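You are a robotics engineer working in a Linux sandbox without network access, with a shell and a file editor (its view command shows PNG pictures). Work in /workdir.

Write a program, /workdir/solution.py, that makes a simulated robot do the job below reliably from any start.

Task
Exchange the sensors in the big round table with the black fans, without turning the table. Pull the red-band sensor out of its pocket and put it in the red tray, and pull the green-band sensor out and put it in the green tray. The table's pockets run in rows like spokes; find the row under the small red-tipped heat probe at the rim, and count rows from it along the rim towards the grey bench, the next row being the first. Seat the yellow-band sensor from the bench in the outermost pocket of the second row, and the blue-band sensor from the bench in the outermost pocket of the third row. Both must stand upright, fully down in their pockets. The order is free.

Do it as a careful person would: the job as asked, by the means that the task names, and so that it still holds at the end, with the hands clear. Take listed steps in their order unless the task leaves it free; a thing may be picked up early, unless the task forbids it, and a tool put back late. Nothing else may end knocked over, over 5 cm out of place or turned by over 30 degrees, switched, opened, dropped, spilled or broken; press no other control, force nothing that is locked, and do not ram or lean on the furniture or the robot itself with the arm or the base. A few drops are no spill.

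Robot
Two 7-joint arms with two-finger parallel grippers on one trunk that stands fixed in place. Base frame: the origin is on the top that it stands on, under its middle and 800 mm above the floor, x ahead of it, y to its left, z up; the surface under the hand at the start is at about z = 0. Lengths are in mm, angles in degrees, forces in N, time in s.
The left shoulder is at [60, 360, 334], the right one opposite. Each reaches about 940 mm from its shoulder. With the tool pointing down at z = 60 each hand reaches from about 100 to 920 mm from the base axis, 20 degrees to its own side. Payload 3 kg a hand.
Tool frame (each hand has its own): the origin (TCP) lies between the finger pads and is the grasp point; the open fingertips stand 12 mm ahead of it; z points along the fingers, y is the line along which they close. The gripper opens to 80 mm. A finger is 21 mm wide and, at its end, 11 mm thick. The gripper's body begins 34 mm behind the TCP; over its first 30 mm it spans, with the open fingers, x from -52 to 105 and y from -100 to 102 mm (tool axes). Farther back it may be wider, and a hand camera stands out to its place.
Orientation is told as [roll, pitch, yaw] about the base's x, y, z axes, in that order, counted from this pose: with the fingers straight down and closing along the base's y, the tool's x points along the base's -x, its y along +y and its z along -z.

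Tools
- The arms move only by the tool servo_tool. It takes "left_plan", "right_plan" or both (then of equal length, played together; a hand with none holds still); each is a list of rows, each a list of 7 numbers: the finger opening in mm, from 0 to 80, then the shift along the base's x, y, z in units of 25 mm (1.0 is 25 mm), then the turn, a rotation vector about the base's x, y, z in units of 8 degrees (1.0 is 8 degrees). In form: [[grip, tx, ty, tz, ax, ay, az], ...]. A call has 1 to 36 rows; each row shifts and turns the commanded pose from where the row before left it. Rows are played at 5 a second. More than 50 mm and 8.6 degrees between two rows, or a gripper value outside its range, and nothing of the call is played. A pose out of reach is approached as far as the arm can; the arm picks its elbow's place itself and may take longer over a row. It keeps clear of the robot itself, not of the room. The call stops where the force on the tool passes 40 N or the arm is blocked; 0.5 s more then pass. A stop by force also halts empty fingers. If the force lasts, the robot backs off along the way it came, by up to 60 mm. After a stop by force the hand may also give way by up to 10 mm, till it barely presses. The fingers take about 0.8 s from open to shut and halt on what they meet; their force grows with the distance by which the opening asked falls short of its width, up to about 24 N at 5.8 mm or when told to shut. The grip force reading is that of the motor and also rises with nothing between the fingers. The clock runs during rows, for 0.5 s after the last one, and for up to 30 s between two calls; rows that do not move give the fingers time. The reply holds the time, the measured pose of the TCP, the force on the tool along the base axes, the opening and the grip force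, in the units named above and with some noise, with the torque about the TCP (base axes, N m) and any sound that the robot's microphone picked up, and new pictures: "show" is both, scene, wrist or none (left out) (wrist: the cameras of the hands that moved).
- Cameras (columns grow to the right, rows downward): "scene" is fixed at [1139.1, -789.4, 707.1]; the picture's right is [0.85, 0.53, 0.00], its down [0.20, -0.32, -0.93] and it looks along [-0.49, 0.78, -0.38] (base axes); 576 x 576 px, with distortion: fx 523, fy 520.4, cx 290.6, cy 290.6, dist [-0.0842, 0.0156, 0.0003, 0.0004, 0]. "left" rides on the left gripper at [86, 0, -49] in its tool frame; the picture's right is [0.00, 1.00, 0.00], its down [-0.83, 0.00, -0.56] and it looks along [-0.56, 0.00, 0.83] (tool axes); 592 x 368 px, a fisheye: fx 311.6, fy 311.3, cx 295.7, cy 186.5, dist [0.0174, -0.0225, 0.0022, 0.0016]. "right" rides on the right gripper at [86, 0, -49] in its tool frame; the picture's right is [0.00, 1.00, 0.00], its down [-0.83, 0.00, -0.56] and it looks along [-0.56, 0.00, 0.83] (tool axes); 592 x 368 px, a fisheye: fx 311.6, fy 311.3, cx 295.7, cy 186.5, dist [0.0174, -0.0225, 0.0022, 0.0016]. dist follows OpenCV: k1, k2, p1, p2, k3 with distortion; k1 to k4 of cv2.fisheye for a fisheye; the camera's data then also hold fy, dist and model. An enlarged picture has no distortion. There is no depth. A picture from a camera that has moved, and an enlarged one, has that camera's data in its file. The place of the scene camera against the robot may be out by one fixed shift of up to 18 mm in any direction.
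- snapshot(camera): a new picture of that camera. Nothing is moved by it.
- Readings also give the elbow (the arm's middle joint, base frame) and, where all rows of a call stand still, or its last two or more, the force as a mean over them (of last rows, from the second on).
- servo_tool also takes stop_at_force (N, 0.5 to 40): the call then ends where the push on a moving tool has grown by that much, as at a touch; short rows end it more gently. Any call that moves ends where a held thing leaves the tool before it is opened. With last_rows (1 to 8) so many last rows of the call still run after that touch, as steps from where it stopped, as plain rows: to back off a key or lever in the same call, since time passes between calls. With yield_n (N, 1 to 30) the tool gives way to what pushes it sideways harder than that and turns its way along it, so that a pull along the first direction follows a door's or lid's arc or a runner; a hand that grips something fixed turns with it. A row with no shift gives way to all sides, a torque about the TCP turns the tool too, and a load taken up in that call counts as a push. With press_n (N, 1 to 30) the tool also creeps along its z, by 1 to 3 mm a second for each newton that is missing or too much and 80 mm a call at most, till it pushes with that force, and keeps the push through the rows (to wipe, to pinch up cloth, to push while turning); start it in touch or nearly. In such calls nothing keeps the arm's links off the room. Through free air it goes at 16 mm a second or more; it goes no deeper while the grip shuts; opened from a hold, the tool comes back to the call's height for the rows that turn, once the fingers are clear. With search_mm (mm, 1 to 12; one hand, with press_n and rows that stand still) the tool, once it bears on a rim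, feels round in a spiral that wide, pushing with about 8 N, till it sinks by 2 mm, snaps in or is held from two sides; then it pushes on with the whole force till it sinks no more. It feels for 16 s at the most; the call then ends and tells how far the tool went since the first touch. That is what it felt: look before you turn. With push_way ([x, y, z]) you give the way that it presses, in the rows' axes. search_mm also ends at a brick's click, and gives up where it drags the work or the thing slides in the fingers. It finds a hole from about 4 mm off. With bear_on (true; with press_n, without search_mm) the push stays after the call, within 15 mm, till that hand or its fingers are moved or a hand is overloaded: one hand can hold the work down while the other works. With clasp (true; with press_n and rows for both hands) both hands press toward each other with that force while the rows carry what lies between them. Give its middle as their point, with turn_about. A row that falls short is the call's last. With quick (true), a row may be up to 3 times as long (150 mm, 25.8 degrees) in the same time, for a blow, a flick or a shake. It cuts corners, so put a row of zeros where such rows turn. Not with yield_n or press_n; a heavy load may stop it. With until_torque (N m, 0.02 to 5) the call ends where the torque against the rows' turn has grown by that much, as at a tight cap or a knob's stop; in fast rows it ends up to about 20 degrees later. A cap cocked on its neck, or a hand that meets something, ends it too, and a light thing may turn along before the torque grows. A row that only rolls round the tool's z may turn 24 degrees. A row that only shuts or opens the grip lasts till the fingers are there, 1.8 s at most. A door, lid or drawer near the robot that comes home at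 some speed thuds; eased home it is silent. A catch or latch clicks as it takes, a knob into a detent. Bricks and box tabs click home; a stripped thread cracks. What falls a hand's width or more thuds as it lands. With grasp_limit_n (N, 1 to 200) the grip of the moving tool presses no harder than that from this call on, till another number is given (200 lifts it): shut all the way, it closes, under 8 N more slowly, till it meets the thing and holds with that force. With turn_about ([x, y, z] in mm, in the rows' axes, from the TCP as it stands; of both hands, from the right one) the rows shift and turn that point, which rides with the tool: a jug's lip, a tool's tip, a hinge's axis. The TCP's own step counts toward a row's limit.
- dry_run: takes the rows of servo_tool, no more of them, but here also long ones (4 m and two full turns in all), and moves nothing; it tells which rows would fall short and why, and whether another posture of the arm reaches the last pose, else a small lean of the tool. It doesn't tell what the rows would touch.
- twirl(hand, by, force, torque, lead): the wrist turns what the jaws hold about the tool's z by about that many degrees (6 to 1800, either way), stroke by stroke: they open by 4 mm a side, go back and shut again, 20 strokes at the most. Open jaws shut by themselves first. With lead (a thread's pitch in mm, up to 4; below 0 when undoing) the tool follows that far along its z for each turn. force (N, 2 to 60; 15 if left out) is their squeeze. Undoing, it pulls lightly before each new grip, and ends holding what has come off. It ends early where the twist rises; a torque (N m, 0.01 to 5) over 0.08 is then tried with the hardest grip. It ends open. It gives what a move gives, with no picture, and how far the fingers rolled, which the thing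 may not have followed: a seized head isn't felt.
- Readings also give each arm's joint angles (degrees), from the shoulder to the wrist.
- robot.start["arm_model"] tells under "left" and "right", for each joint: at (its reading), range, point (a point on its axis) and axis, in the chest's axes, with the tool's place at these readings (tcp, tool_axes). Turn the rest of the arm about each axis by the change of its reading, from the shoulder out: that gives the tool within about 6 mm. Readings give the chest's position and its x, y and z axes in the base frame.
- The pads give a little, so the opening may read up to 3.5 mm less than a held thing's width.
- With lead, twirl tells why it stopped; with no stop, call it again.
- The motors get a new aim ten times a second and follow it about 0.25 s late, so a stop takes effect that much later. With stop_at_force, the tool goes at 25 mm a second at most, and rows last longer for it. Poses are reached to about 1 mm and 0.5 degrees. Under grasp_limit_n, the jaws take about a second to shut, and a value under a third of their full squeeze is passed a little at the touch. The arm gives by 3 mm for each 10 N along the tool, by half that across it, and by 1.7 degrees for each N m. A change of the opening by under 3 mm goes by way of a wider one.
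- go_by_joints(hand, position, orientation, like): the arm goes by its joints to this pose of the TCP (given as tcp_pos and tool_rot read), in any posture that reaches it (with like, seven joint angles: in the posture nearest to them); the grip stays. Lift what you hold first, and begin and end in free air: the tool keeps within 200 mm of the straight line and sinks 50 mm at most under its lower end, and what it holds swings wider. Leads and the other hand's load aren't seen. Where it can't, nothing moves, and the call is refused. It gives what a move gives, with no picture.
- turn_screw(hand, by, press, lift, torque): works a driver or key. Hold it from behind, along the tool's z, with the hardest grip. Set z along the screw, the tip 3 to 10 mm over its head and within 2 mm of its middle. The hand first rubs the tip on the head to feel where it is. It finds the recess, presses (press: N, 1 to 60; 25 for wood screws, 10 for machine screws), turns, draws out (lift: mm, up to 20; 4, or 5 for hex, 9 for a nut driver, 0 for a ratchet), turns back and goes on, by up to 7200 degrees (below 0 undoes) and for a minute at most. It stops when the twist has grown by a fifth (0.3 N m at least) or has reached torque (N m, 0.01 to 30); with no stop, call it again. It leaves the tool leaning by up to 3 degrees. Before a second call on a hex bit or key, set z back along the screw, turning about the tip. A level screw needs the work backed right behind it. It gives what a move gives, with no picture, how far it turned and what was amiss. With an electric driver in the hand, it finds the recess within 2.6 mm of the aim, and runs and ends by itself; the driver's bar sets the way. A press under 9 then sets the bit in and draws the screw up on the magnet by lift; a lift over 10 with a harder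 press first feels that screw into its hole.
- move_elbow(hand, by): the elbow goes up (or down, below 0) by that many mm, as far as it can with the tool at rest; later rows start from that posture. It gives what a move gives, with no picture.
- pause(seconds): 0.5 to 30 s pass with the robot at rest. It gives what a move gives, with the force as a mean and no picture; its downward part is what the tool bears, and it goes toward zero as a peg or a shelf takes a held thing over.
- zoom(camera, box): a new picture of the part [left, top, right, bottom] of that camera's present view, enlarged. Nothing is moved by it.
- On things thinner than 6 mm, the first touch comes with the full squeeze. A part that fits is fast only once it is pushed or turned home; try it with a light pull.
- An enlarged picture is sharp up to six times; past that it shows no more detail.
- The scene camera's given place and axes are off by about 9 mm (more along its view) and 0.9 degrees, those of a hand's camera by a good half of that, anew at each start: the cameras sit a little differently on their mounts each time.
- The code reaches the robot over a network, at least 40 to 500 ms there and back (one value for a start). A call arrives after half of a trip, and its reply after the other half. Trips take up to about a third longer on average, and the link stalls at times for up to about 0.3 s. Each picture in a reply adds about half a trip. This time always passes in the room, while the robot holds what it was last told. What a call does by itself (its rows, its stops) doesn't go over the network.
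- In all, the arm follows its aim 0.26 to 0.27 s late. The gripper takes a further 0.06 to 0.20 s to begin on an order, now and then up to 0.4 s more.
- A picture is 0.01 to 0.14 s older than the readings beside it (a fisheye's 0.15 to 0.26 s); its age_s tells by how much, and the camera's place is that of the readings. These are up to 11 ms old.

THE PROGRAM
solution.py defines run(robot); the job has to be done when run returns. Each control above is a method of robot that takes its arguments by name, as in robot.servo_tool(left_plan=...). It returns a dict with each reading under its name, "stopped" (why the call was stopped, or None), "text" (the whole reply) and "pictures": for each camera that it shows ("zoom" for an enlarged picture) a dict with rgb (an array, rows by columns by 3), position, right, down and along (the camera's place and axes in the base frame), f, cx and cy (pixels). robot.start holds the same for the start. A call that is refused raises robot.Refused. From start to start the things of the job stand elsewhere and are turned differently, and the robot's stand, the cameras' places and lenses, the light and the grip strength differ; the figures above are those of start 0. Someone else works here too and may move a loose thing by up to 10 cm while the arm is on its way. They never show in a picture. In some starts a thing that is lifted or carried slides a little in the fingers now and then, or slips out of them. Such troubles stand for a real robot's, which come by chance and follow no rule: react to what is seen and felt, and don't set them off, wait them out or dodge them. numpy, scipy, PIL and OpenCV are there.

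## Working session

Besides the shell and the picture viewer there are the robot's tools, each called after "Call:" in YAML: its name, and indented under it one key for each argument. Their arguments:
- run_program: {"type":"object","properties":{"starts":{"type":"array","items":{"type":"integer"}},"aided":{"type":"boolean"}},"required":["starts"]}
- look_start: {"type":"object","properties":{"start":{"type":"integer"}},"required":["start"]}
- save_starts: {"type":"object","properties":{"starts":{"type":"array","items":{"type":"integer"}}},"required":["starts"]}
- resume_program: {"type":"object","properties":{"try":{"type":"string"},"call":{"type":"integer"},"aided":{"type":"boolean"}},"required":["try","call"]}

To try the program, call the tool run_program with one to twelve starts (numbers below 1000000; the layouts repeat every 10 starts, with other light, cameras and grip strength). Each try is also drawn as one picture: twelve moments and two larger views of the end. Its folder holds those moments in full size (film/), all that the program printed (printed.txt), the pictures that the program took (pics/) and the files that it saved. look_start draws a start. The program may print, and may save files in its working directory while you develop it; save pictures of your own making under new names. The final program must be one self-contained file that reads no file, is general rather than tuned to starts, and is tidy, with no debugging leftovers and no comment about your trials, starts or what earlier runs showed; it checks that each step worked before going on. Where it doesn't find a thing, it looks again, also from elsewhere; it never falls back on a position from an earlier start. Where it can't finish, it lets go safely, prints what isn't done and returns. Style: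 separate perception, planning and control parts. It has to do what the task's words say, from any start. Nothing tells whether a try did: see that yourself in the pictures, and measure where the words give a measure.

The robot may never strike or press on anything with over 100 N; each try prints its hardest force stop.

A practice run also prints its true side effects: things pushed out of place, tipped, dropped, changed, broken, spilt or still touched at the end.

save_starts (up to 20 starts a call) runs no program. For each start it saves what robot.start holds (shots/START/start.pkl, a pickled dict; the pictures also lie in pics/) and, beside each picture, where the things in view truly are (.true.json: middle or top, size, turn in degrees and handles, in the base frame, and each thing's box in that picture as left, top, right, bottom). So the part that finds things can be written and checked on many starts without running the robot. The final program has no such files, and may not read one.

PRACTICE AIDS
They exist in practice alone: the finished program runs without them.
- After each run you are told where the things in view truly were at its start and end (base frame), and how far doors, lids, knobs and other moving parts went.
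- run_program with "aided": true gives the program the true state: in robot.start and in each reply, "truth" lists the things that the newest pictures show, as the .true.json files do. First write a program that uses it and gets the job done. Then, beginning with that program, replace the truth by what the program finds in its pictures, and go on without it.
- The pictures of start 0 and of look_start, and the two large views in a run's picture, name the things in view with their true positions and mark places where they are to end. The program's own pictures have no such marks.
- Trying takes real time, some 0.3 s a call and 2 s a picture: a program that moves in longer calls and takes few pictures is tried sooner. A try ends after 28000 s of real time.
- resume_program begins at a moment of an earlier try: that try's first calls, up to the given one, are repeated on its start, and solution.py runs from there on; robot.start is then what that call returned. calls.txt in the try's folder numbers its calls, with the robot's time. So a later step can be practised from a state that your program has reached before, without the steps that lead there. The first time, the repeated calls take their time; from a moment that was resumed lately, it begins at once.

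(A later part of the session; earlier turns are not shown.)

Call:
run_program:
  starts: [60,61,62,63,64,65,66,67,68,69]

```text
start 60: the program ran to its end; ended at 348 s after 186 calls; force stops 0; side effects: none; picture: runs/014_start60/film.png
truly, at the start (base frame, mm): red-band sensor middle [961.0, 304.0, 142.0], turned -41.0 degrees; red sorting tray middle [551.0, 79.0, 16.0], turned 38.0 degrees; green-band sensor middle [819.0, 521.0, 142.0], turned -70.0 degrees; green sorting tray middle [131.0, 170.0, 15.0], turned -67.0 degrees; yellow-band sensor middle [359.0, 236.0, 18.0], turned -78.0 degrees; fifth outer pocket top [901.0, 367.0, 124.0], turned -142.0 degrees; blue-band sensor middle [396.0, 187.0, 18.0], turned 65.0 degrees; fourth outer pocket top [853.0, 440.0, 124.0], turned -152.0 degrees; main switch middle [518.0, -30.0, 65.0], turned to 90.0 degrees (shut 0.0, open 90.0); fan switch middle [518.0, -95.0, 65.0], turned to 0.0 degrees (shut 0.0, open 120.0); belt switch middle [518.0, -163.0, 65.0], turned to 0.0 degrees (shut -50.0, open 50.0); table direction switch middle [518.0, -230.0, 65.0], turned to 0.0 degrees (shut 0.0, open 90.0); reset button middle [579.0, -235.0, 57.0], slid to -0.0 (shut 0.0, open 4.0); emergency stop button middle [600.0, -310.0, 80.0], slid to 0.0 (shut 0.0, open 8.0); index button middle [518.0, -287.0, 57.0], slid to -0.0 (shut 0.0, open 4.0); bench scale middle [335.0, -85.0, 9.0], turned -90.0 degrees
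truly, at the end (base frame, mm): red-band sensor middle [552.0, 75.0, 11.0], turned 29.0 degrees; red sorting tray middle [551.0, 79.0, 16.0], turned 38.0 degrees; green-band sensor middle [133.0, 171.0, 22.0], turned 84.0 degrees; green sorting tray middle [131.0, 170.0, 15.0], turned -67.0 degrees; yellow-band sensor middle [901.0, 368.0, 142.0], turned 129.0 degrees; fifth outer pocket top [901.0, 367.0, 124.0], turned -142.0 degrees; blue-band sensor middle [853.0, 441.0, 142.0], turned -62.0 degrees; fourth outer pocket top [853.0, 440.0, 124.0], turned -152.0 degrees; tester contact arm middle [442.0, -392.0, 99.0], turned to 150.0 degrees (shut 0.0, open 150.0); home button middle [518.0, -333.0, 57.0], slid to -0.0 (shut 0.0, open 4.0); test button middle [442.0, -528.0, 42.0], slid to -0.0 (shut 0.0, open 4.0); work carrier middle [279.0, -320.0, 37.0], turned -90.0 degrees; index button middle [518.0, -287.0, 57.0], slid to -0.0 (shut 0.0, open 4.0); sensor tester middle [460.0, -485.0, 46.0], turned -90.0 degrees; emergency stop button middle [600.0, -310.0, 80.0], slid to 0.0 (shut 0.0, open 8.0); table direction switch middle [518.0, -230.0, 65.0], turned to 0.0 degrees (shut 0.0, open 90.0)
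truly, parts that move: main switch turns from 0 (shut) to 90 (open) degrees: 90 at the start, 90 to 90 on the way, 90 at the end; fan switch turns from 0 (shut) to 120 (open) degrees: 0 at the start, 0 to 0 on the way, 0 at the end; belt switch turns from -50 (shut) to 50 (open) degrees: 0 at the start, 0 to 0 on the way, 0 at the end; table direction switch turns from 0 (shut) to 90 (open) degrees: 0 at the start, 0 to 0 on the way, 0 at the end; reset button slides from 0 (shut) to 4 (open) mm: -0 at the start, -0 to -0 on the way, -0 at the end; emergency stop button slides from 0 (shut) to 8 (open) mm: 0 at the start, 0 to 0 on the way, 0 at the end; index button slides from 0 (shut) to 4 (open) mm: -0 at the start, -0 to -0 on the way, -0 at the end; tester contact arm turns from 0 (shut) to 150 (open) degrees: 150 at the start, 150 to 150 on the way, 150 at the end
Done: red-band sensor in its tray.
Done: green-band sensor in its tray.
Done: yellow-band sensor seated in row 2.
Done: blue-band sensor seated in row 3.

start 61: the program ran to its end; ended at 1654 s after 901 calls; force stops 0; side effects: none; picture: runs/014_start61/film.png
truly, at the start (base frame, mm): red-band sensor middle [961.0, 304.0, 142.0], turned -41.0 degrees; red sorting tray middle [389.0, 123.0, 15.0], turned 100.0 degrees; green-band sensor middle [820.0, 521.0, 142.0], turned -70.0 degrees; green sorting tray middle [157.0, 7.0, 15.0], turned 87.0 degrees; yellow-band sensor middle [583.0, 355.0, 18.0], turned -32.0 degrees; fifth outer pocket top [901.0, 367.0, 124.0], turned -142.0 degrees; blue-band sensor middle [605.0, 230.0, 18.0], turned 18.0 degrees; fourth outer pocket top [853.0, 440.0, 124.0], turned -152.0 degrees; pocket bar middle [315.0, 370.0,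 6.0], turned -90.0 degrees; main switch middle [518.0, -30.0, 65.0], turned to 90.0 degrees (shut 0.0, open 90.0); fan switch middle [518.0, -95.0, 65.0], turned to 0.0 degrees (shut 0.0, open 120.0); pocket bar middle [245.0, 370.0, 6.0], turned -90.0 degrees; belt switch middle [518.0, -163.0, 65.0], turned to 0.0 degrees (shut -50.0, open 50.0); table direction switch middle [518.0, -230.0, 65.0], turned to 0.0 degrees (shut 0.0, open 90.0); reset button middle [579.0, -235.0, 57.0], slid to -0.0 (shut 0.0, open 4.0)
truly, at the end (base frame, mm): red-band sensor middle [374.0, 118.0, 10.0], turned -84.0 degrees; red sorting tray middle [390.0, 122.0, 15.0], turned 100.0 degrees; green-band sensor middle [437.0, 386.0, 6.0], turned 7.0 degrees; green sorting tray middle [157.0, 7.0, 15.0], turned 87.0 degrees; yellow-band sensor middle [902.0, 367.0, 142.0], turned 129.0 degrees; fifth outer pocket top [901.0, 367.0, 124.0], turned -142.0 degrees; blue-band sensor middle [406.0, 127.0, 15.0], turned 96.0 degrees; fourth outer pocket top [853.0, 440.0, 124.0], turned -152.0 degrees; tester contact arm middle [442.0, -392.0, 99.0], turned to 150.0 degrees (shut 0.0, open 150.0); home button middle [518.0, -333.0, 57.0], slid to -0.0 (shut 0.0, open 4.0); test button middle [442.0, -528.0, 42.0], slid to -0.0 (shut 0.0, open 4.0); work carrier middle [279.0, -320.0, 37.0], turned -90.0 degrees; sensor tester middle [460.0, -485.0, 46.0], turned -90.0 degrees; index button middle [518.0, -287.0, 57.0], slid to -0.0 (shut 0.0, open 4.0); emergency stop button middle [600.0, -310.0, 80.0], slid to 0.0 (shut 0.0, open 8.0); pocket bar middle [315.0, 370.0, 6.0], turned -90.0 degrees
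truly, parts that move: main switch turns from 0 (shut) to 90 (open) degrees: 90 at the start, 90 to 90 on the way, 90 at the end; fan switch turns from 0 (shut) to 120 (open) degrees: 0 at the start, 0 to 0 on the way, 0 at the end; belt switch turns from -50 (shut) to 50 (open) degrees: 0 at the start, 0 to 0 on the way, 0 at the end; table direction switch turns from 0 (shut) to 90 (open) degrees: 0 at the start, 0 to 0 on the way, 0 at the end; reset button slides from 0 (shut) to 4 (open) mm: -0 at the start, -0 to -0 on the way, -0 at the end; tester contact arm turns from 0 (shut) to 150 (open) degrees: 150 at the start, 150 to 150 on the way, 150 at the end; home button slides from 0 (shut) to 4 (open) mm: -0 at the start, -0 to -0 on the way, -0 at the end; test button slides from 0 (shut) to 4 (open) mm: -0 at the start, -0 to -0 on the way, -0 at the end
green-band sensor: the sensor slipped out of the fingers
green-band sensor: its tray was not found
blue-band sensor: it could not be laid in the tray
blue-band sensor: it could not be laid in the tray
blue-band sensor: it could not be laid in the tray
blue-band sensor: it could not be laid in the tray
letting go: it could not be laid in the tray
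letting go: it could not be laid in the tray
letting go: it could not be laid in the tray
green-band sensor: its tray was not found
blue-band sensor: it could not be picked up
blue-band sensor: it could not be picked up
blue-band sensor: it could not be picked up
blue-band sensor: it could not be picked up
green-band sensor: the sensor was not found
blue-band sensor: it could not be picked up
blue-band sensor: it could not be picked up
blue-band sensor: no free way was found
Done: red-band sensor in its tray.
NOT DONE: green-band sensor in its tray.
Done: yellow-band sensor seated in row 2.
NOT DONE: blue-band sensor seated in row 3.

start 62: the program ran to its end; ended at 461 s after 242 calls; force stops 0; side effects: none; picture: runs/014_start62/film.png
truly, at the start (base frame, mm): red-band sensor middle [961.0, 254.0, 142.0], turned -41.0 degrees; red sorting tray middle [567.0, 112.0, 15.0], turned 132.0 degrees; green-band sensor middle [820.0, 471.0, 142.0], turned -70.0 degrees; green sorting tray middle [345.0, 35.0, 15.0], turned -90.0 degrees; yellow-band sensor middle [412.0, 76.0, 18.0], turned 150.0 degrees; fifth outer pocket top [901.0, 317.0, 124.0], turned -142.0 degrees; blue-band sensor middle [398.0, 170.0, 18.0], turned -105.0 degrees; fourth outer pocket top [853.0, 390.0, 124.0], turned -152.0 degrees; main switch middle [518.0, -80.0, 65.0], turned to 90.0 degrees (shut 0.0, open 90.0); fan switch middle [518.0, -145.0, 65.0], turned to 0.0 degrees (shut 0.0, open 120.0); belt switch middle [518.0, -213.0, 65.0], turned to 0.0 degrees (shut -50.0, open 50.0); pocket bar middle [315.0, 320.0, 6.0], turned -90.0 degrees
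truly, at the end (base frame, mm): red-band sensor middle [564.0, 104.0, 10.0], turned -10.0 degrees; red sorting tray middle [567.0, 112.0, 15.0], turned 132.0 degrees; green-band sensor middle [352.0, 30.0, 10.0], turned 73.0 degrees; green sorting tray middle [345.0, 35.0, 15.0], turned -90.0 degrees; yellow-band sensor middle [901.0, 317.0, 142.0], turned -52.0 degrees; fifth outer pocket top [901.0, 317.0, 124.0], turned -142.0 degrees; blue-band sensor middle [853.0, 390.0, 142.0], turned 118.0 degrees; fourth outer pocket top [853.0, 390.0, 124.0], turned -152.0 degrees; tester contact arm middle [442.0, -442.0, 99.0], turned to 150.0 degrees (shut 0.0, open 150.0); home button middle [518.0, -383.0, 57.0], slid to -0.0 (shut 0.0, open 4.0); index button middle [518.0, -337.0, 57.0], slid to -0.0 (shut 0.0, open 4.0); work carrier middle [279.0, -370.0, 37.0], turned -90.0 degrees; table direction switch middle [518.0, -280.0, 65.0], turned to 0.0 degrees (shut 0.0, open 90.0); emergency stop button middle [600.0, -360.0, 80.0], slid to 0.0 (shut 0.0, open 8.0); test button middle [442.0, -578.0, 42.0], slid to -0.0 (shut 0.0, open 4.0); dusting brush middle [410.0, -342.0, 8.0], turned -90.0 degrees
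truly, parts that move: main switch turns from 0 (shut) to 90 (open) degrees: 90 at the start, 90 to 90 on the way, 90 at the end; fan switch turns from 0 (shut) to 120 (open) degrees: 0 at the start, 0 to 0 on the way, 0 at the end; belt switch turns from -50 (shut) to 50 (open) degrees: 0 at the start, 0 to 0 on the way, 0 at the end; tester contact arm turns from 0 (shut) to 150 (open) degrees: 150 at the start, 150 to 150 on the way, 150 at the end; home button slides from 0 (shut) to 4 (open) mm: -0 at the start, -0 to -0 on the way, -0 at the end; index button slides from 0 (shut) to 4 (open) mm: -0 at the start, -0 to -0 on the way, -0 at the end; table direction switch turns from 0 (shut) to 90 (open) degrees: 0 at the start, 0 to 0 on the way, 0 at the end; emergency stop button slides from 0 (shut) to 8 (open) mm: 0 at the start, 0 to 0 on the way, 0 at the end
blue-band sensor: it has to be taken hold of in another way
yellow-band sensor: it has to be taken hold of in another way
Done: red-band sensor in its tray.
Done: green-band sensor in its tray.
Done: yellow-band sensor seated in row 2.
Done: blue-band sensor seated in row 3.

start 63: the program ran to its end; ended at 519 s after 205 calls; force stops 0; side effects: none; picture: runs/014_start63/film.png
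truly, at the start (base frame, mm): red-band sensor middle [961.0, 354.0, 142.0], turned -41.0 degrees; red sorting tray middle [443.0, 214.0, 15.0], turned -166.0 degrees; green-band sensor middle [820.0, 571.0, 142.0], turned -70.0 degrees; green sorting tray middle [120.0, 127.0, 15.0], turned -159.0 degrees; yellow-band sensor middle [367.0, 550.0, 18.0], turned 54.0 degrees; fifth outer pocket top [901.0, 417.0, 124.0], turned -142.0 degrees; blue-band sensor middle [536.0, 491.0, 18.0], turned 95.0 degrees; fourth outer pocket top [853.0, 490.0, 124.0], turned -152.0 degrees; main switch middle [518.0, 20.0, 65.0], turned to 90.0 degrees (shut 0.0, open 90.0); fan switch middle [518.0, -45.0, 65.0], turned to 0.0 degrees (shut 0.0, open 120.0); belt switch middle [518.0, -113.0, 65.0], turned to 0.0 degrees (shut -50.0, open 50.0); table direction switch middle [518.0, -180.0, 65.0], turned to 0.0 degrees (shut 0.0, open 90.0); reset button middle [579.0, -185.0, 57.0], slid to -0.0 (shut 0.0, open 4.0); pocket bar middle [315.0, 420.0, 6.0], turned -90.0 degrees; index button middle [518.0, -237.0, 57.0], slid to -0.0 (shut 0.0, open 4.0); emergency stop button middle [600.0, -260.0, 80.0], slid to 0.0 (shut 0.0, open 8.0)
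truly, at the end (base frame, mm): red-band sensor middle [449.0, 213.0, 10.0], turned 169.0 degrees; red sorting tray middle [443.0, 214.0, 15.0], turned -166.0 degrees; green-band sensor middle [122.0, 127.0, 22.0], turned 38.0 degrees; green sorting tray middle [120.0, 127.0, 15.0], turned -159.0 degrees; yellow-band sensor middle [901.0, 418.0, 142.0], turned -51.0 degrees; fifth outer pocket top [901.0, 417.0, 124.0], turned -142.0 degrees; blue-band sensor middle [853.0, 491.0, 142.0], turned -62.0 degrees; fourth outer pocket top [853.0, 490.0, 124.0], turned -152.0 degrees; tester contact arm middle [442.0, -342.0, 99.0], turned to 150.0 degrees (shut 0.0, open 150.0); test button middle [442.0, -478.0, 42.0], slid to -0.0 (shut 0.0, open 4.0); sensor tester middle [460.0, -435.0, 46.0], turned -90.0 degrees; home button middle [518.0, -283.0, 57.0], slid to -0.0 (shut 0.0, open 4.0); work carrier middle [279.0, -270.0, 37.0], turned -90.0 degrees; index button middle [518.0, -237.0, 57.0], slid to -0.0 (shut 0.0, open 4.0); emergency stop button middle [600.0, -260.0, 80.0], slid to 0.0 (shut 0.0, open 8.0); folded cleaning cloth middle [290.0, -500.0, 8.0], turned -90.0 degrees
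truly, parts that move: main switch turns from 0 (shut) to 90 (open) degrees: 90 at the start, 90 to 90 on the way, 90 at the end; fan switch turns from 0 (shut) to 120 (open) degrees: 0 at the start, 0 to 0 on the way, 0 at the end; belt switch turns from -50 (shut) to 50 (open) degrees: 0 at the start, 0 to 0 on the way, 0 at the end; table direction switch turns from 0 (shut) to 90 (open) degrees: 0 at the start, 0 to 0 on the way, 0 at the end; reset button slides from 0 (shut) to 4 (open) mm: -0 at the start, -0 to -0 on the way, -0 at the end; index button slides from 0 (shut) to 4 (open) mm: -0 at the start, -0 to -0 on the way, -0 at the end; emergency stop button slides from 0 (shut) to 8 (open) mm: 0 at the start, 0 to 0 on the way, 0 at the end; tester contact arm turns from 0 (shut) to 150 (open) degrees: 150 at the start, 150 to 150 on the way, 150 at the end
Done: red-band sensor in its tray.
Done: green-band sensor in its tray.
Done: yellow-band sensor seated in row 2.
Done: blue-band sensor seated in row 3.

start 64: the program ran to its end; ended at 359 s after 191 calls; force stops 0; side effects: none; picture: runs/014_start64/film.png
truly, at the start (base frame, mm): red-band sensor middle [961.0, 304.0, 142.0], turned -41.0 degrees; red sorting tray middle [524.0, 119.0, 15.0], turned 47.0 degrees; green-band sensor middle [820.0, 521.0, 142.0], turned -70.0 degrees; green sorting tray middle [375.0, 199.0, 15.0], turned 8.0 degrees; yellow-band sensor middle [628.0, 206.0, 18.0], turned -5.0 degrees; fifth outer pocket top [901.0, 367.0, 124.0], turned -142.0 degrees; blue-band sensor middle [415.0, 297.0, 18.0], turned 133.0 degrees; fourth outer pocket top [853.0, 440.0, 124.0], turned -152.0 degrees; main switch middle [518.0, -30.0,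 65.0], turned to 90.0 degrees (shut 0.0, open 90.0); fan switch middle [518.0, -95.0, 65.0], turned to 0.0 degrees (shut 0.0, open 120.0); belt switch middle [518.0, -163.0, 65.0], turned to 0.0 degrees (shut -50.0, open 50.0); reset button middle [579.0, -235.0, 57.0], slid to -0.0 (shut 0.0, open 4.0); table direction switch middle [518.0, -230.0, 65.0], turned to 0.0 degrees (shut 0.0, open 90.0); emergency stop button middle [600.0, -310.0, 80.0], slid to 0.0 (shut 0.0, open 8.0); index button middle [518.0, -287.0, 57.0], slid to -0.0 (shut 0.0, open 4.0); bench scale middle [335.0, -85.0, 9.0], turned -90.0 degrees
truly, at the end (base frame, mm): red-band sensor middle [521.0, 113.0, 10.0], turned 22.0 degrees; red sorting tray middle [524.0, 119.0, 15.0], turned 47.0 degrees; green-band sensor middle [379.0, 198.0, 10.0], turned 33.0 degrees; green sorting tray middle [375.0, 199.0, 15.0], turned 8.0 degrees; yellow-band sensor middle [901.0, 367.0, 142.0], turned -51.0 degrees; fifth outer pocket top [901.0, 367.0, 124.0], turned -142.0 degrees; blue-band sensor middle [853.0, 440.0, 142.0], turned -62.0 degrees; fourth outer pocket top [853.0, 440.0, 124.0], turned -152.0 degrees; tester contact arm middle [442.0, -392.0, 99.0], turned to 150.0 degrees (shut 0.0, open 150.0); home button middle [518.0, -333.0, 57.0], slid to -0.0 (shut 0.0, open 4.0); test button middle [442.0, -528.0, 42.0], slid to -0.0 (shut 0.0, open 4.0); work carrier middle [279.0, -320.0, 37.0], turned -90.0 degrees; sensor tester middle [460.0, -485.0, 46.0], turned -90.0 degrees; index button middle [518.0, -287.0, 57.0], slid to -0.0 (shut 0.0, open 4.0); emergency stop button middle [600.0, -310.0, 80.0], slid to 0.0 (shut 0.0, open 8.0); table direction switch middle [518.0, -230.0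, 65.0], turned to 0.0 degrees (shut 0.0, open 90.0)
truly, parts that move: main switch turns from 0 (shut) to 90 (open) degrees: 90 at the start, 90 to 90 on the way, 90 at the end; fan switch turns from 0 (shut) to 120 (open) degrees: 0 at the start, 0 to 0 on the way, 0 at the end; belt switch turns from -50 (shut) to 50 (open) degrees: 0 at the start, 0 to 0 on the way, 0 at the end; reset button slides from 0 (shut) to 4 (open) mm: -0 at the start, -0 to -0 on the way, -0 at the end; table direction switch turns from 0 (shut) to 90 (open) degrees: 0 at the start, 0 to 0 on the way, 0 at the end; emergency stop button slides from 0 (shut) to 8 (open) mm: 0 at the start, 0 to 0 on the way, 0 at the end; index button slides from 0 (shut) to 4 (open) mm: -0 at the start, -0 to -0 on the way, -0 at the end; tester contact arm turns from 0 (shut) to 150 (open) degrees: 150 at the start, 150 to 150 on the way, 150 at the end
Done: red-band sensor in its tray.
Done: green-band sensor in its tray.
Done: yellow-band sensor seated in row 2.
Done: blue-band sensor seated in row 3.

start 65: the program ran to its end; ended at 319 s after 176 calls; force stops 0; side effects: none; picture: runs/014_start65/film.png
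truly, at the start (base frame, mm): red-band sensor middle [961.0, 204.0, 142.0], turned -41.0 degrees; red sorting tray middle [481.0, 125.0, 15.0], turned 82.0 degrees; green-band sensor middle [819.0, 421.0, 142.0], turned -70.0 degrees; green sorting tray middle [379.0, -21.0, 15.0], turned 151.0 degrees; yellow-band sensor middle [418.0, 370.0, 18.0], turned -160.0 degrees; fifth outer pocket top [901.0, 267.0, 124.0], turned -142.0 degrees; blue-band sensor middle [443.0, 232.0, 18.0], turned 27.0 degrees; fourth outer pocket top [853.0, 340.0, 124.0], turned -152.0 degrees; main switch middle [518.0, -130.0, 65.0], turned to 90.0 degrees (shut 0.0, open 90.0); fan switch middle [518.0, -195.0, 65.0], turned to 0.0 degrees (shut 0.0, open 120.0); belt switch middle [518.0, -263.0, 65.0], turned to 0.0 degrees (shut -50.0, open 50.0); work carrier middle [560.0, 692.0, 93.0], turned -155.0 degrees; pocket bar middle [315.0, 270.0, 6.0], turned -90.0 degrees
truly, at the end (base frame, mm): red-band sensor middle [483.0, 121.0, 18.0], turned -136.0 degrees; red sorting tray middle [481.0, 125.0, 15.0], turned 82.0 degrees; green-band sensor middle [387.0, -15.0, 10.0], turned 120.0 degrees; green sorting tray middle [379.0, -21.0, 15.0], turned 151.0 degrees; yellow-band sensor middle [902.0, 266.0, 142.0], turned 129.0 degrees; fifth outer pocket top [901.0, 267.0, 124.0], turned -142.0 degrees; blue-band sensor middle [853.0, 341.0, 142.0], turned -62.0 degrees; fourth outer pocket top [853.0, 340.0, 124.0], turned -152.0 degrees; tester contact arm middle [442.0, -492.0, 99.0], turned to 150.0 degrees (shut 0.0, open 150.0); home button middle [518.0, -433.0, 57.0], slid to -0.0 (shut 0.0, open 4.0); index button middle [518.0, -387.0, 57.0], slid to -0.0 (shut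 0.0, open 4.0); table direction switch middle [518.0, -330.0, 65.0], turned to 0.0 degrees (shut 0.0, open 90.0); work carrier middle [279.0, -420.0, 37.0], turned -90.0 degrees; emergency stop button middle [600.0, -410.0, 80.0], slid to 0.0 (shut 0.0, open 8.0); belt switch middle [518.0, -263.0, 65.0], turned to 0.0 degrees (shut -50.0, open 50.0); dusting brush middle [410.0, -392.0, 8.0], turned -90.0 degrees
truly, parts that move: main switch turns from 0 (shut) to 90 (open) degrees: 90 at the start, 90 to 90 on the way, 90 at the end; fan switch turns from 0 (shut) to 120 (open) degrees: 0 at the start, 0 to 0 on the way, 0 at the end; belt switch turns from -50 (shut) to 50 (open) degrees: 0 at the start, 0 to 0 on the way, 0 at the end; tester contact arm turns from 0 (shut) to 150 (open) degrees: 150 at the start, 150 to 150 on the way, 150 at the end; home button slides from 0 (shut) to 4 (open) mm: -0 at the start, -0 to -0 on the way, -0 at the end; index button slides from 0 (shut) to 4 (open) mm: -0 at the start, -0 to -0 on the way, -0 at the end; table direction switch turns from 0 (shut) to 90 (open) degrees: 0 at the start, 0 to 0 on the way, 0 at the end; emergency stop button slides from 0 (shut) to 8 (open) mm: 0 at the start, 0 to 0 on the way, 0 at the end
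Done: red-band sensor in its tray.
Done: green-band sensor in its tray.
Done: yellow-band sensor seated in row 2.
Done: blue-band sensor seated in row 3.

start 66: the program ran to its end; ended at 319 s after 181 calls; force stops 0; side effects: none; picture: runs/014_start66/film.png
truly, at the start (base frame, mm): red-band sensor middle [961.0, 204.0, 142.0], turned -41.0 degrees; red sorting tray middle [479.0, 17.0, 15.0], turned -128.0 degrees; green-band sensor middle [819.0, 421.0, 142.0], turned -70.0 degrees; green sorting tray middle [427.0, 177.0, 15.0], turned -52.0 degrees; yellow-band sensor middle [523.0, 247.0, 18.0], turned 100.0 degrees; fifth outer pocket top [901.0, 267.0, 124.0], turned -142.0 degrees; blue-band sensor middle [582.0, 242.0, 18.0], turned -21.0 degrees; fourth outer pocket top [853.0, 340.0, 124.0], turned -152.0 degrees; main switch middle [518.0, -130.0, 65.0], turned to 90.0 degrees (shut 0.0, open 90.0); pocket bar middle [315.0, 270.0, 6.0], turned -90.0 degrees; fan switch middle [518.0, -195.0, 65.0], turned to 0.0 degrees (shut 0.0, open 120.0); pocket bar middle [245.0, 270.0, 6.0], turned -90.0 degrees; belt switch middle [518.0, -263.0, 65.0], turned to 0.0 degrees (shut -50.0, open 50.0)
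truly, at the end (base frame, mm): red-band sensor middle [478.0, 18.0, 10.0], turned 29.0 degrees; red sorting tray middle [479.0, 17.0, 15.0], turned -128.0 degrees; green-band sensor middle [419.0, 176.0, 10.0], turned -80.0 degrees; green sorting tray middle [427.0, 177.0, 15.0], turned -52.0 degrees; yellow-band sensor middle [901.0, 267.0, 142.0], turned -52.0 degrees; fifth outer pocket top [901.0, 267.0, 124.0], turned -142.0 degrees; blue-band sensor middle [853.0, 340.0, 142.0], turned 118.0 degrees; fourth outer pocket top [853.0, 340.0, 124.0], turned -152.0 degrees; tester contact arm middle [442.0, -492.0, 99.0], turned to 150.0 degrees (shut 0.0, open 150.0); home button middle [518.0, -433.0, 57.0], slid to -0.0 (shut 0.0, open 4.0); index button middle [518.0, -387.0, 57.0], slid to -0.0 (shut 0.0, open 4.0); table direction switch middle [518.0, -330.0, 65.0], turned to 0.0 degrees (shut 0.0, open 90.0); work carrier middle [279.0, -420.0, 37.0], turned -90.0 degrees; emergency stop button middle [600.0, -410.0, 80.0], slid to 0.0 (shut 0.0, open 8.0); belt switch middle [518.0, -263.0, 65.0], turned to 0.0 degrees (shut -50.0, open 50.0); dusting brush middle [410.0, -392.0, 8.0], turned -90.0 degrees
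truly, parts that move: main switch turns from 0 (shut) to 90 (open) degrees: 90 at the start, 90 to 90 on the way, 90 at the end; fan switch turns from 0 (shut) to 120 (open) degrees: 0 at the start, 0 to 0 on the way, 0 at the end; belt switch turns from -50 (shut) to 50 (open) degrees: 0 at the start, 0 to 0 on the way, 0 at the end; tester contact arm turns from 0 (shut) to 150 (open) degrees: 150 at the start, 150 to 150 on the way, 150 at the end; home button slides from 0 (shut) to 4 (open) mm: -0 at the start, -0 to -0 on the way, -0 at the end; index button slides from 0 (shut) to 4 (open) mm: -0 at the start, -0 to -0 on the way, -0 at the end; table direction switch turns from 0 (shut) to 90 (open) degrees: 0 at the start, 0 to 0 on the way, 0 at the end; emergency stop button slides from 0 (shut) to 8 (open) mm: 0 at the start, 0 to 0 on the way, 0 at the end
Done: red-band sensor in its tray.
Done: green-band sensor in its tray.
Done: yellow-band sensor seated in row 2.
Done: blue-band sensor seated in row 3.

start 67: the program ran to its end; ended at 474 s after 214 calls; force stops 0; side effects: none; picture: runs/014_start67/film.png
truly, at the start (base frame, mm): red-band sensor middle [961.0, 354.0, 142.0], turned -41.0 degrees; red sorting tray middle [547.0, 133.0, 16.0], turned -149.0 degrees; green-band sensor middle [820.0, 571.0, 142.0], turned -70.0 degrees; green sorting tray middle [115.0, 159.0, 15.0], turned 113.0 degrees; yellow-band sensor middle [349.0, 222.0, 18.0], turned -42.0 degrees; fifth outer pocket top [901.0, 417.0, 124.0], turned -142.0 degrees; blue-band sensor middle [326.0, 562.0, 18.0], turned 5.0 degrees; fourth outer pocket top [853.0, 490.0, 124.0], turned -152.0 degrees; main switch middle [518.0, 20.0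, 65.0], turned to 90.0 degrees (shut 0.0, open 90.0); fan switch middle [518.0, -45.0, 65.0], turned to 0.0 degrees (shut 0.0, open 120.0); belt switch middle [518.0, -113.0, 65.0], turned to 0.0 degrees (shut -50.0, open 50.0); table direction switch middle [518.0, -180.0, 65.0], turned to 0.0 degrees (shut 0.0, open 90.0); reset button middle [579.0, -185.0, 57.0], slid to -0.0 (shut 0.0, open 4.0); bench scale middle [335.0, -35.0, 9.0], turned -90.0 degrees; pocket bar middle [315.0, 420.0, 6.0], turned -90.0 degrees; index button middle [518.0, -237.0, 57.0], slid to -0.0 (shut 0.0, open 4.0)
truly, at the end (base frame, mm): red-band sensor middle [548.0, 131.0, 11.0], turned 9.0 degrees; red sorting tray middle [547.0, 133.0, 16.0], turned -149.0 degrees; green-band sensor middle [107.0, 160.0, 10.0], turned -81.0 degrees; green sorting tray middle [115.0, 159.0, 15.0], turned 113.0 degrees; yellow-band sensor middle [902.0, 416.0, 142.0], turned 128.0 degrees; fifth outer pocket top [901.0, 417.0, 124.0], turned -142.0 degrees; blue-band sensor middle [854.0, 489.0, 142.0], turned 118.0 degrees; fourth outer pocket top [853.0, 490.0, 124.0], turned -152.0 degrees; tester contact arm middle [442.0, -342.0, 99.0], turned to 150.0 degrees (shut 0.0, open 150.0); test button middle [442.0, -478.0, 42.0], slid to -0.0 (shut 0.0, open 4.0); sensor tester middle [460.0, -435.0, 46.0], turned -90.0 degrees; home button middle [518.0, -283.0, 57.0], slid to -0.0 (shut 0.0, open 4.0); work carrier middle [279.0, -270.0, 37.0], turned -90.0 degrees; index button middle [518.0, -237.0, 57.0], slid to -0.0 (shut 0.0, open 4.0); emergency stop button middle [600.0, -260.0, 80.0], slid to 0.0 (shut 0.0, open 8.0); folded cleaning cloth middle [290.0, -500.0, 8.0], turned -90.0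 degrees
truly, parts that move: main switch turns from 0 (shut) to 90 (open) degrees: 90 at the start, 90 to 90 on the way, 90 at the end; fan switch turns from 0 (shut) to 120 (open) degrees: 0 at the start, 0 to 0 on the way, 0 at the end; belt switch turns from -50 (shut) to 50 (open) degrees: 0 at the start, 0 to 0 on the way, 0 at the end; table direction switch turns from 0 (shut) to 90 (open) degrees: 0 at the start, 0 to 0 on the way, 0 at the end; reset button slides from 0 (shut) to 4 (open) mm: -0 at the start, -0 to -0 on the way, -0 at the end; index button slides from 0 (shut) to 4 (open) mm: -0 at the start, -0 to -0 on the way, -0 at the end; tester contact arm turns from 0 (shut) to 150 (open) degrees: 150 at the start, 150 to 150 on the way, 150 at the end; test button slides from 0 (shut) to 4 (open) mm: -0 at the start, -0 to -0 on the way, -0 at the end
Done: red-band sensor in its tray.
Done: green-band sensor in its tray.
Done: yellow-band sensor seated in row 2.
Done: blue-band sensor seated in row 3.

start 68: the program ran to its end; ended at 385 s after 176 calls; force stops 0; side effects: none; picture: runs/014_start68/film.png
truly, at the start (base frame, mm): red-band sensor middle [911.0, 304.0, 142.0], turned -41.0 degrees; red sorting tray middle [489.0, 159.0, 15.0], turned 135.0 degrees; green-band sensor middle [769.0, 521.0, 142.0], turned -70.0 degrees; green sorting tray middle [289.0, 191.0, 15.0], turned 93.0 degrees; yellow-band sensor middle [535.0, 408.0, 18.0], turned -83.0 degrees; fifth outer pocket top [851.0, 367.0, 124.0], turned -142.0 degrees; blue-band sensor middle [565.0, 333.0, 18.0], turned 143.0 degrees; fourth outer pocket top [803.0, 440.0, 124.0], turned -152.0 degrees; main switch middle [468.0, -30.0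, 65.0], turned to 90.0 degrees (shut 0.0, open 90.0); fan switch middle [468.0, -95.0, 65.0], turned to 0.0 degrees (shut 0.0, open 120.0); work carrier middle [510.0, 792.0, 93.0], turned -155.0 degrees; belt switch middle [468.0, -163.0, 65.0], turned to 0.0 degrees (shut -50.0, open 50.0); reset button middle [529.0, -235.0, 57.0], slid to -0.0 (shut 0.0, open 4.0); table direction switch middle [468.0, -230.0, 65.0], turned to 0.0 degrees (shut 0.0, open 90.0); pocket bar middle [265.0, 370.0, 6.0], turned -90.0 degrees; emergency stop button middle [550.0, -310.0, 80.0], slid to 0.0 (shut 0.0, open 8.0)
truly, at the end (base frame, mm): red-band sensor middle [495.0, 149.0, 10.0], turned 108.0 degrees; red sorting tray middle [489.0, 159.0, 15.0], turned 135.0 degrees; green-band sensor middle [290.0, 194.0, 22.0], turned 78.0 degrees; green sorting tray middle [289.0, 191.0, 15.0], turned 93.0 degrees; yellow-band sensor middle [851.0, 367.0, 142.0], turned 129.0 degrees; fifth outer pocket top [851.0, 367.0, 124.0], turned -142.0 degrees; blue-band sensor middle [803.0, 441.0, 142.0], turned 118.0 degrees; fourth outer pocket top [803.0, 440.0, 124.0], turned -152.0 degrees; tester contact arm middle [392.0, -392.0, 99.0], turned to 150.0 degrees (shut 0.0, open 150.0); home button middle [468.0, -333.0, 57.0], slid to -0.0 (shut 0.0, open 4.0); emergency stop button middle [550.0, -310.0, 80.0], slid to 0.0 (shut 0.0, open 8.0); test button middle [392.0, -528.0, 42.0], slid to -0.0 (shut 0.0, open 4.0); index button middle [468.0, -287.0, 57.0], slid to -0.0 (shut 0.0, open 4.0); sensor tester middle [410.0, -485.0, 46.0], turned -90.0 degrees; table direction switch middle [468.0, -230.0, 65.0], turned to 0.0 degrees (shut 0.0, open 90.0); work carrier middle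 [510.0, 792.0, 93.0], turned -155.0 degrees
truly, parts that move: main switch turns from 0 (shut) to 90 (open) degrees: 90 at the start, 90 to 90 on the way, 90 at the end; fan switch turns from 0 (shut) to 120 (open) degrees: 0 at the start, 0 to 0 on the way, 0 at the end; belt switch turns from -50 (shut) to 50 (open) degrees: 0 at the start, 0 to 0 on the way, 0 at the end; reset button slides from 0 (shut) to 4 (open) mm: -0 at the start, -0 to -0 on the way, -0 at the end; table direction switch turns from 0 (shut) to 90 (open) degrees: 0 at the start, 0 to 0 on the way, 0 at the end; emergency stop button slides from 0 (shut) to 8 (open) mm: 0 at the start, 0 to 0 on the way, 0 at the end; tester contact arm turns from 0 (shut) to 150 (open) degrees: 150 at the start, 150 to 150 on the way, 150 at the end; home button slides from 0 (shut) to 4 (open) mm: -0 at the start, -0 to -0 on the way, -0 at the end
Done: red-band sensor in its tray.
Done: green-band sensor in its tray.
Done: yellow-band sensor seated in row 2.
Done: blue-band sensor seated in row 3.

start 69: the program ran to its end; ended at 384 s after 202 calls; force stops 0; side effects: none; picture: runs/014_start69/film.png
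truly, at the start (base frame, mm): red-band sensor middle [938.0, 266.0, 138.0], turned -127.0 degrees; red sorting tray middle [619.0, 201.0, 15.0], turned 106.0 degrees; green-band sensor middle [820.0, 471.0, 142.0], turned -70.0 degrees; green sorting tray middle [376.0, 113.0, 15.0], turned -88.0 degrees; yellow-band sensor middle [415.0, 250.0, 18.0], turned 138.0 degrees; fifth outer pocket top [901.0, 317.0, 124.0], turned -142.0 degrees; blue-band sensor middle [396.0, 289.0, 18.0], turned -17.0 degrees; fourth outer pocket top [853.0, 390.0, 124.0], turned -152.0 degrees; main switch middle [518.0, -80.0, 65.0], turned to 90.0 degrees (shut 0.0, open 90.0); fan switch middle [518.0, -145.0, 65.0], turned to 0.0 degrees (shut 0.0, open 120.0); belt switch middle [518.0, -213.0, 65.0], turned to 0.0 degrees (shut -50.0, open 50.0); work carrier middle [560.0, 741.0, 93.0], turned -155.0 degrees; table direction switch middle [518.0, -280.0, 65.0], turned to 0.0 degrees (shut 0.0, open 90.0); pocket bar middle [315.0, 320.0, 6.0], turned -90.0 degrees; bench scale middle [335.0, -135.0, 9.0], turned -90.0 degrees; reset button middle [579.0, -285.0, 57.0], slid to -0.0 (shut 0.0, open 4.0)
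truly, at the end (base frame, mm): red-band sensor middle [618.0, 208.0, 18.0], turned 46.0 degrees; red sorting tray middle [620.0, 201.0, 15.0], turned 106.0 degrees; green-band sensor middle [368.0, 115.0, 10.0], turned -103.0 degrees; green sorting tray middle [376.0, 113.0, 15.0], turned -88.0 degrees; yellow-band sensor middle [901.0, 318.0, 142.0], turned -51.0 degrees; fifth outer pocket top [901.0, 317.0, 124.0], turned -142.0 degrees; blue-band sensor middle [853.0, 390.0, 142.0], turned 118.0 degrees; fourth outer pocket top [853.0, 390.0, 124.0], turned -152.0 degrees; tester contact arm middle [442.0, -442.0, 99.0], turned to 150.0 degrees (shut 0.0, open 150.0); home button middle [518.0, -383.0, 57.0], slid to -0.0 (shut 0.0, open 4.0); index button middle [518.0, -337.0, 57.0], slid to -0.0 (shut 0.0, open 4.0); work carrier middle [279.0, -370.0, 37.0], turned -90.0 degrees; table direction switch middle [518.0, -280.0, 65.0], turned to 0.0 degrees (shut 0.0, open 90.0); emergency stop button middle [600.0, -360.0, 80.0], slid to 0.0 (shut 0.0, open 8.0); test button middle [442.0, -578.0, 42.0], slid to -0.0 (shut 0.0, open 4.0); work carrier middle [560.0, 741.0, 93.0], turned -155.0 degrees
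truly, parts that move: main switch turns from 0 (shut) to 90 (open) degrees: 90 at the start, 90 to 90 on the way, 90 at the end; fan switch turns from 0 (shut) to 120 (open) degrees: 0 at the start, 0 to 0 on the way, 0 at the end; belt switch turns from -50 (shut) to 50 (open) degrees: 0 at the start, 0 to 0 on the way, 0 at the end; table direction switch turns from 0 (shut) to 90 (open) degrees: 0 at the start, 0 to 0 on the way, 0 at the end; reset button slides from 0 (shut) to 4 (open) mm: -0 at the start, -0 to -0 on the way, -0 at the end; tester contact arm turns from 0 (shut) to 150 (open) degrees: 150 at the start, 150 to 150 on the way, 150 at the end; home button slides from 0 (shut) to 4 (open) mm: -0 at the start, -0 to -0 on the way, -0 at the end; index button slides from 0 (shut) to 4 (open) mm: -0 at the start, -0 to -0 on the way, -0 at the end
Done: red-band sensor in its tray.
Done: green-band sensor in its tray.
Done: yellow-band sensor seated in row 2.
Done: blue-band sensor seated in row 3.
```

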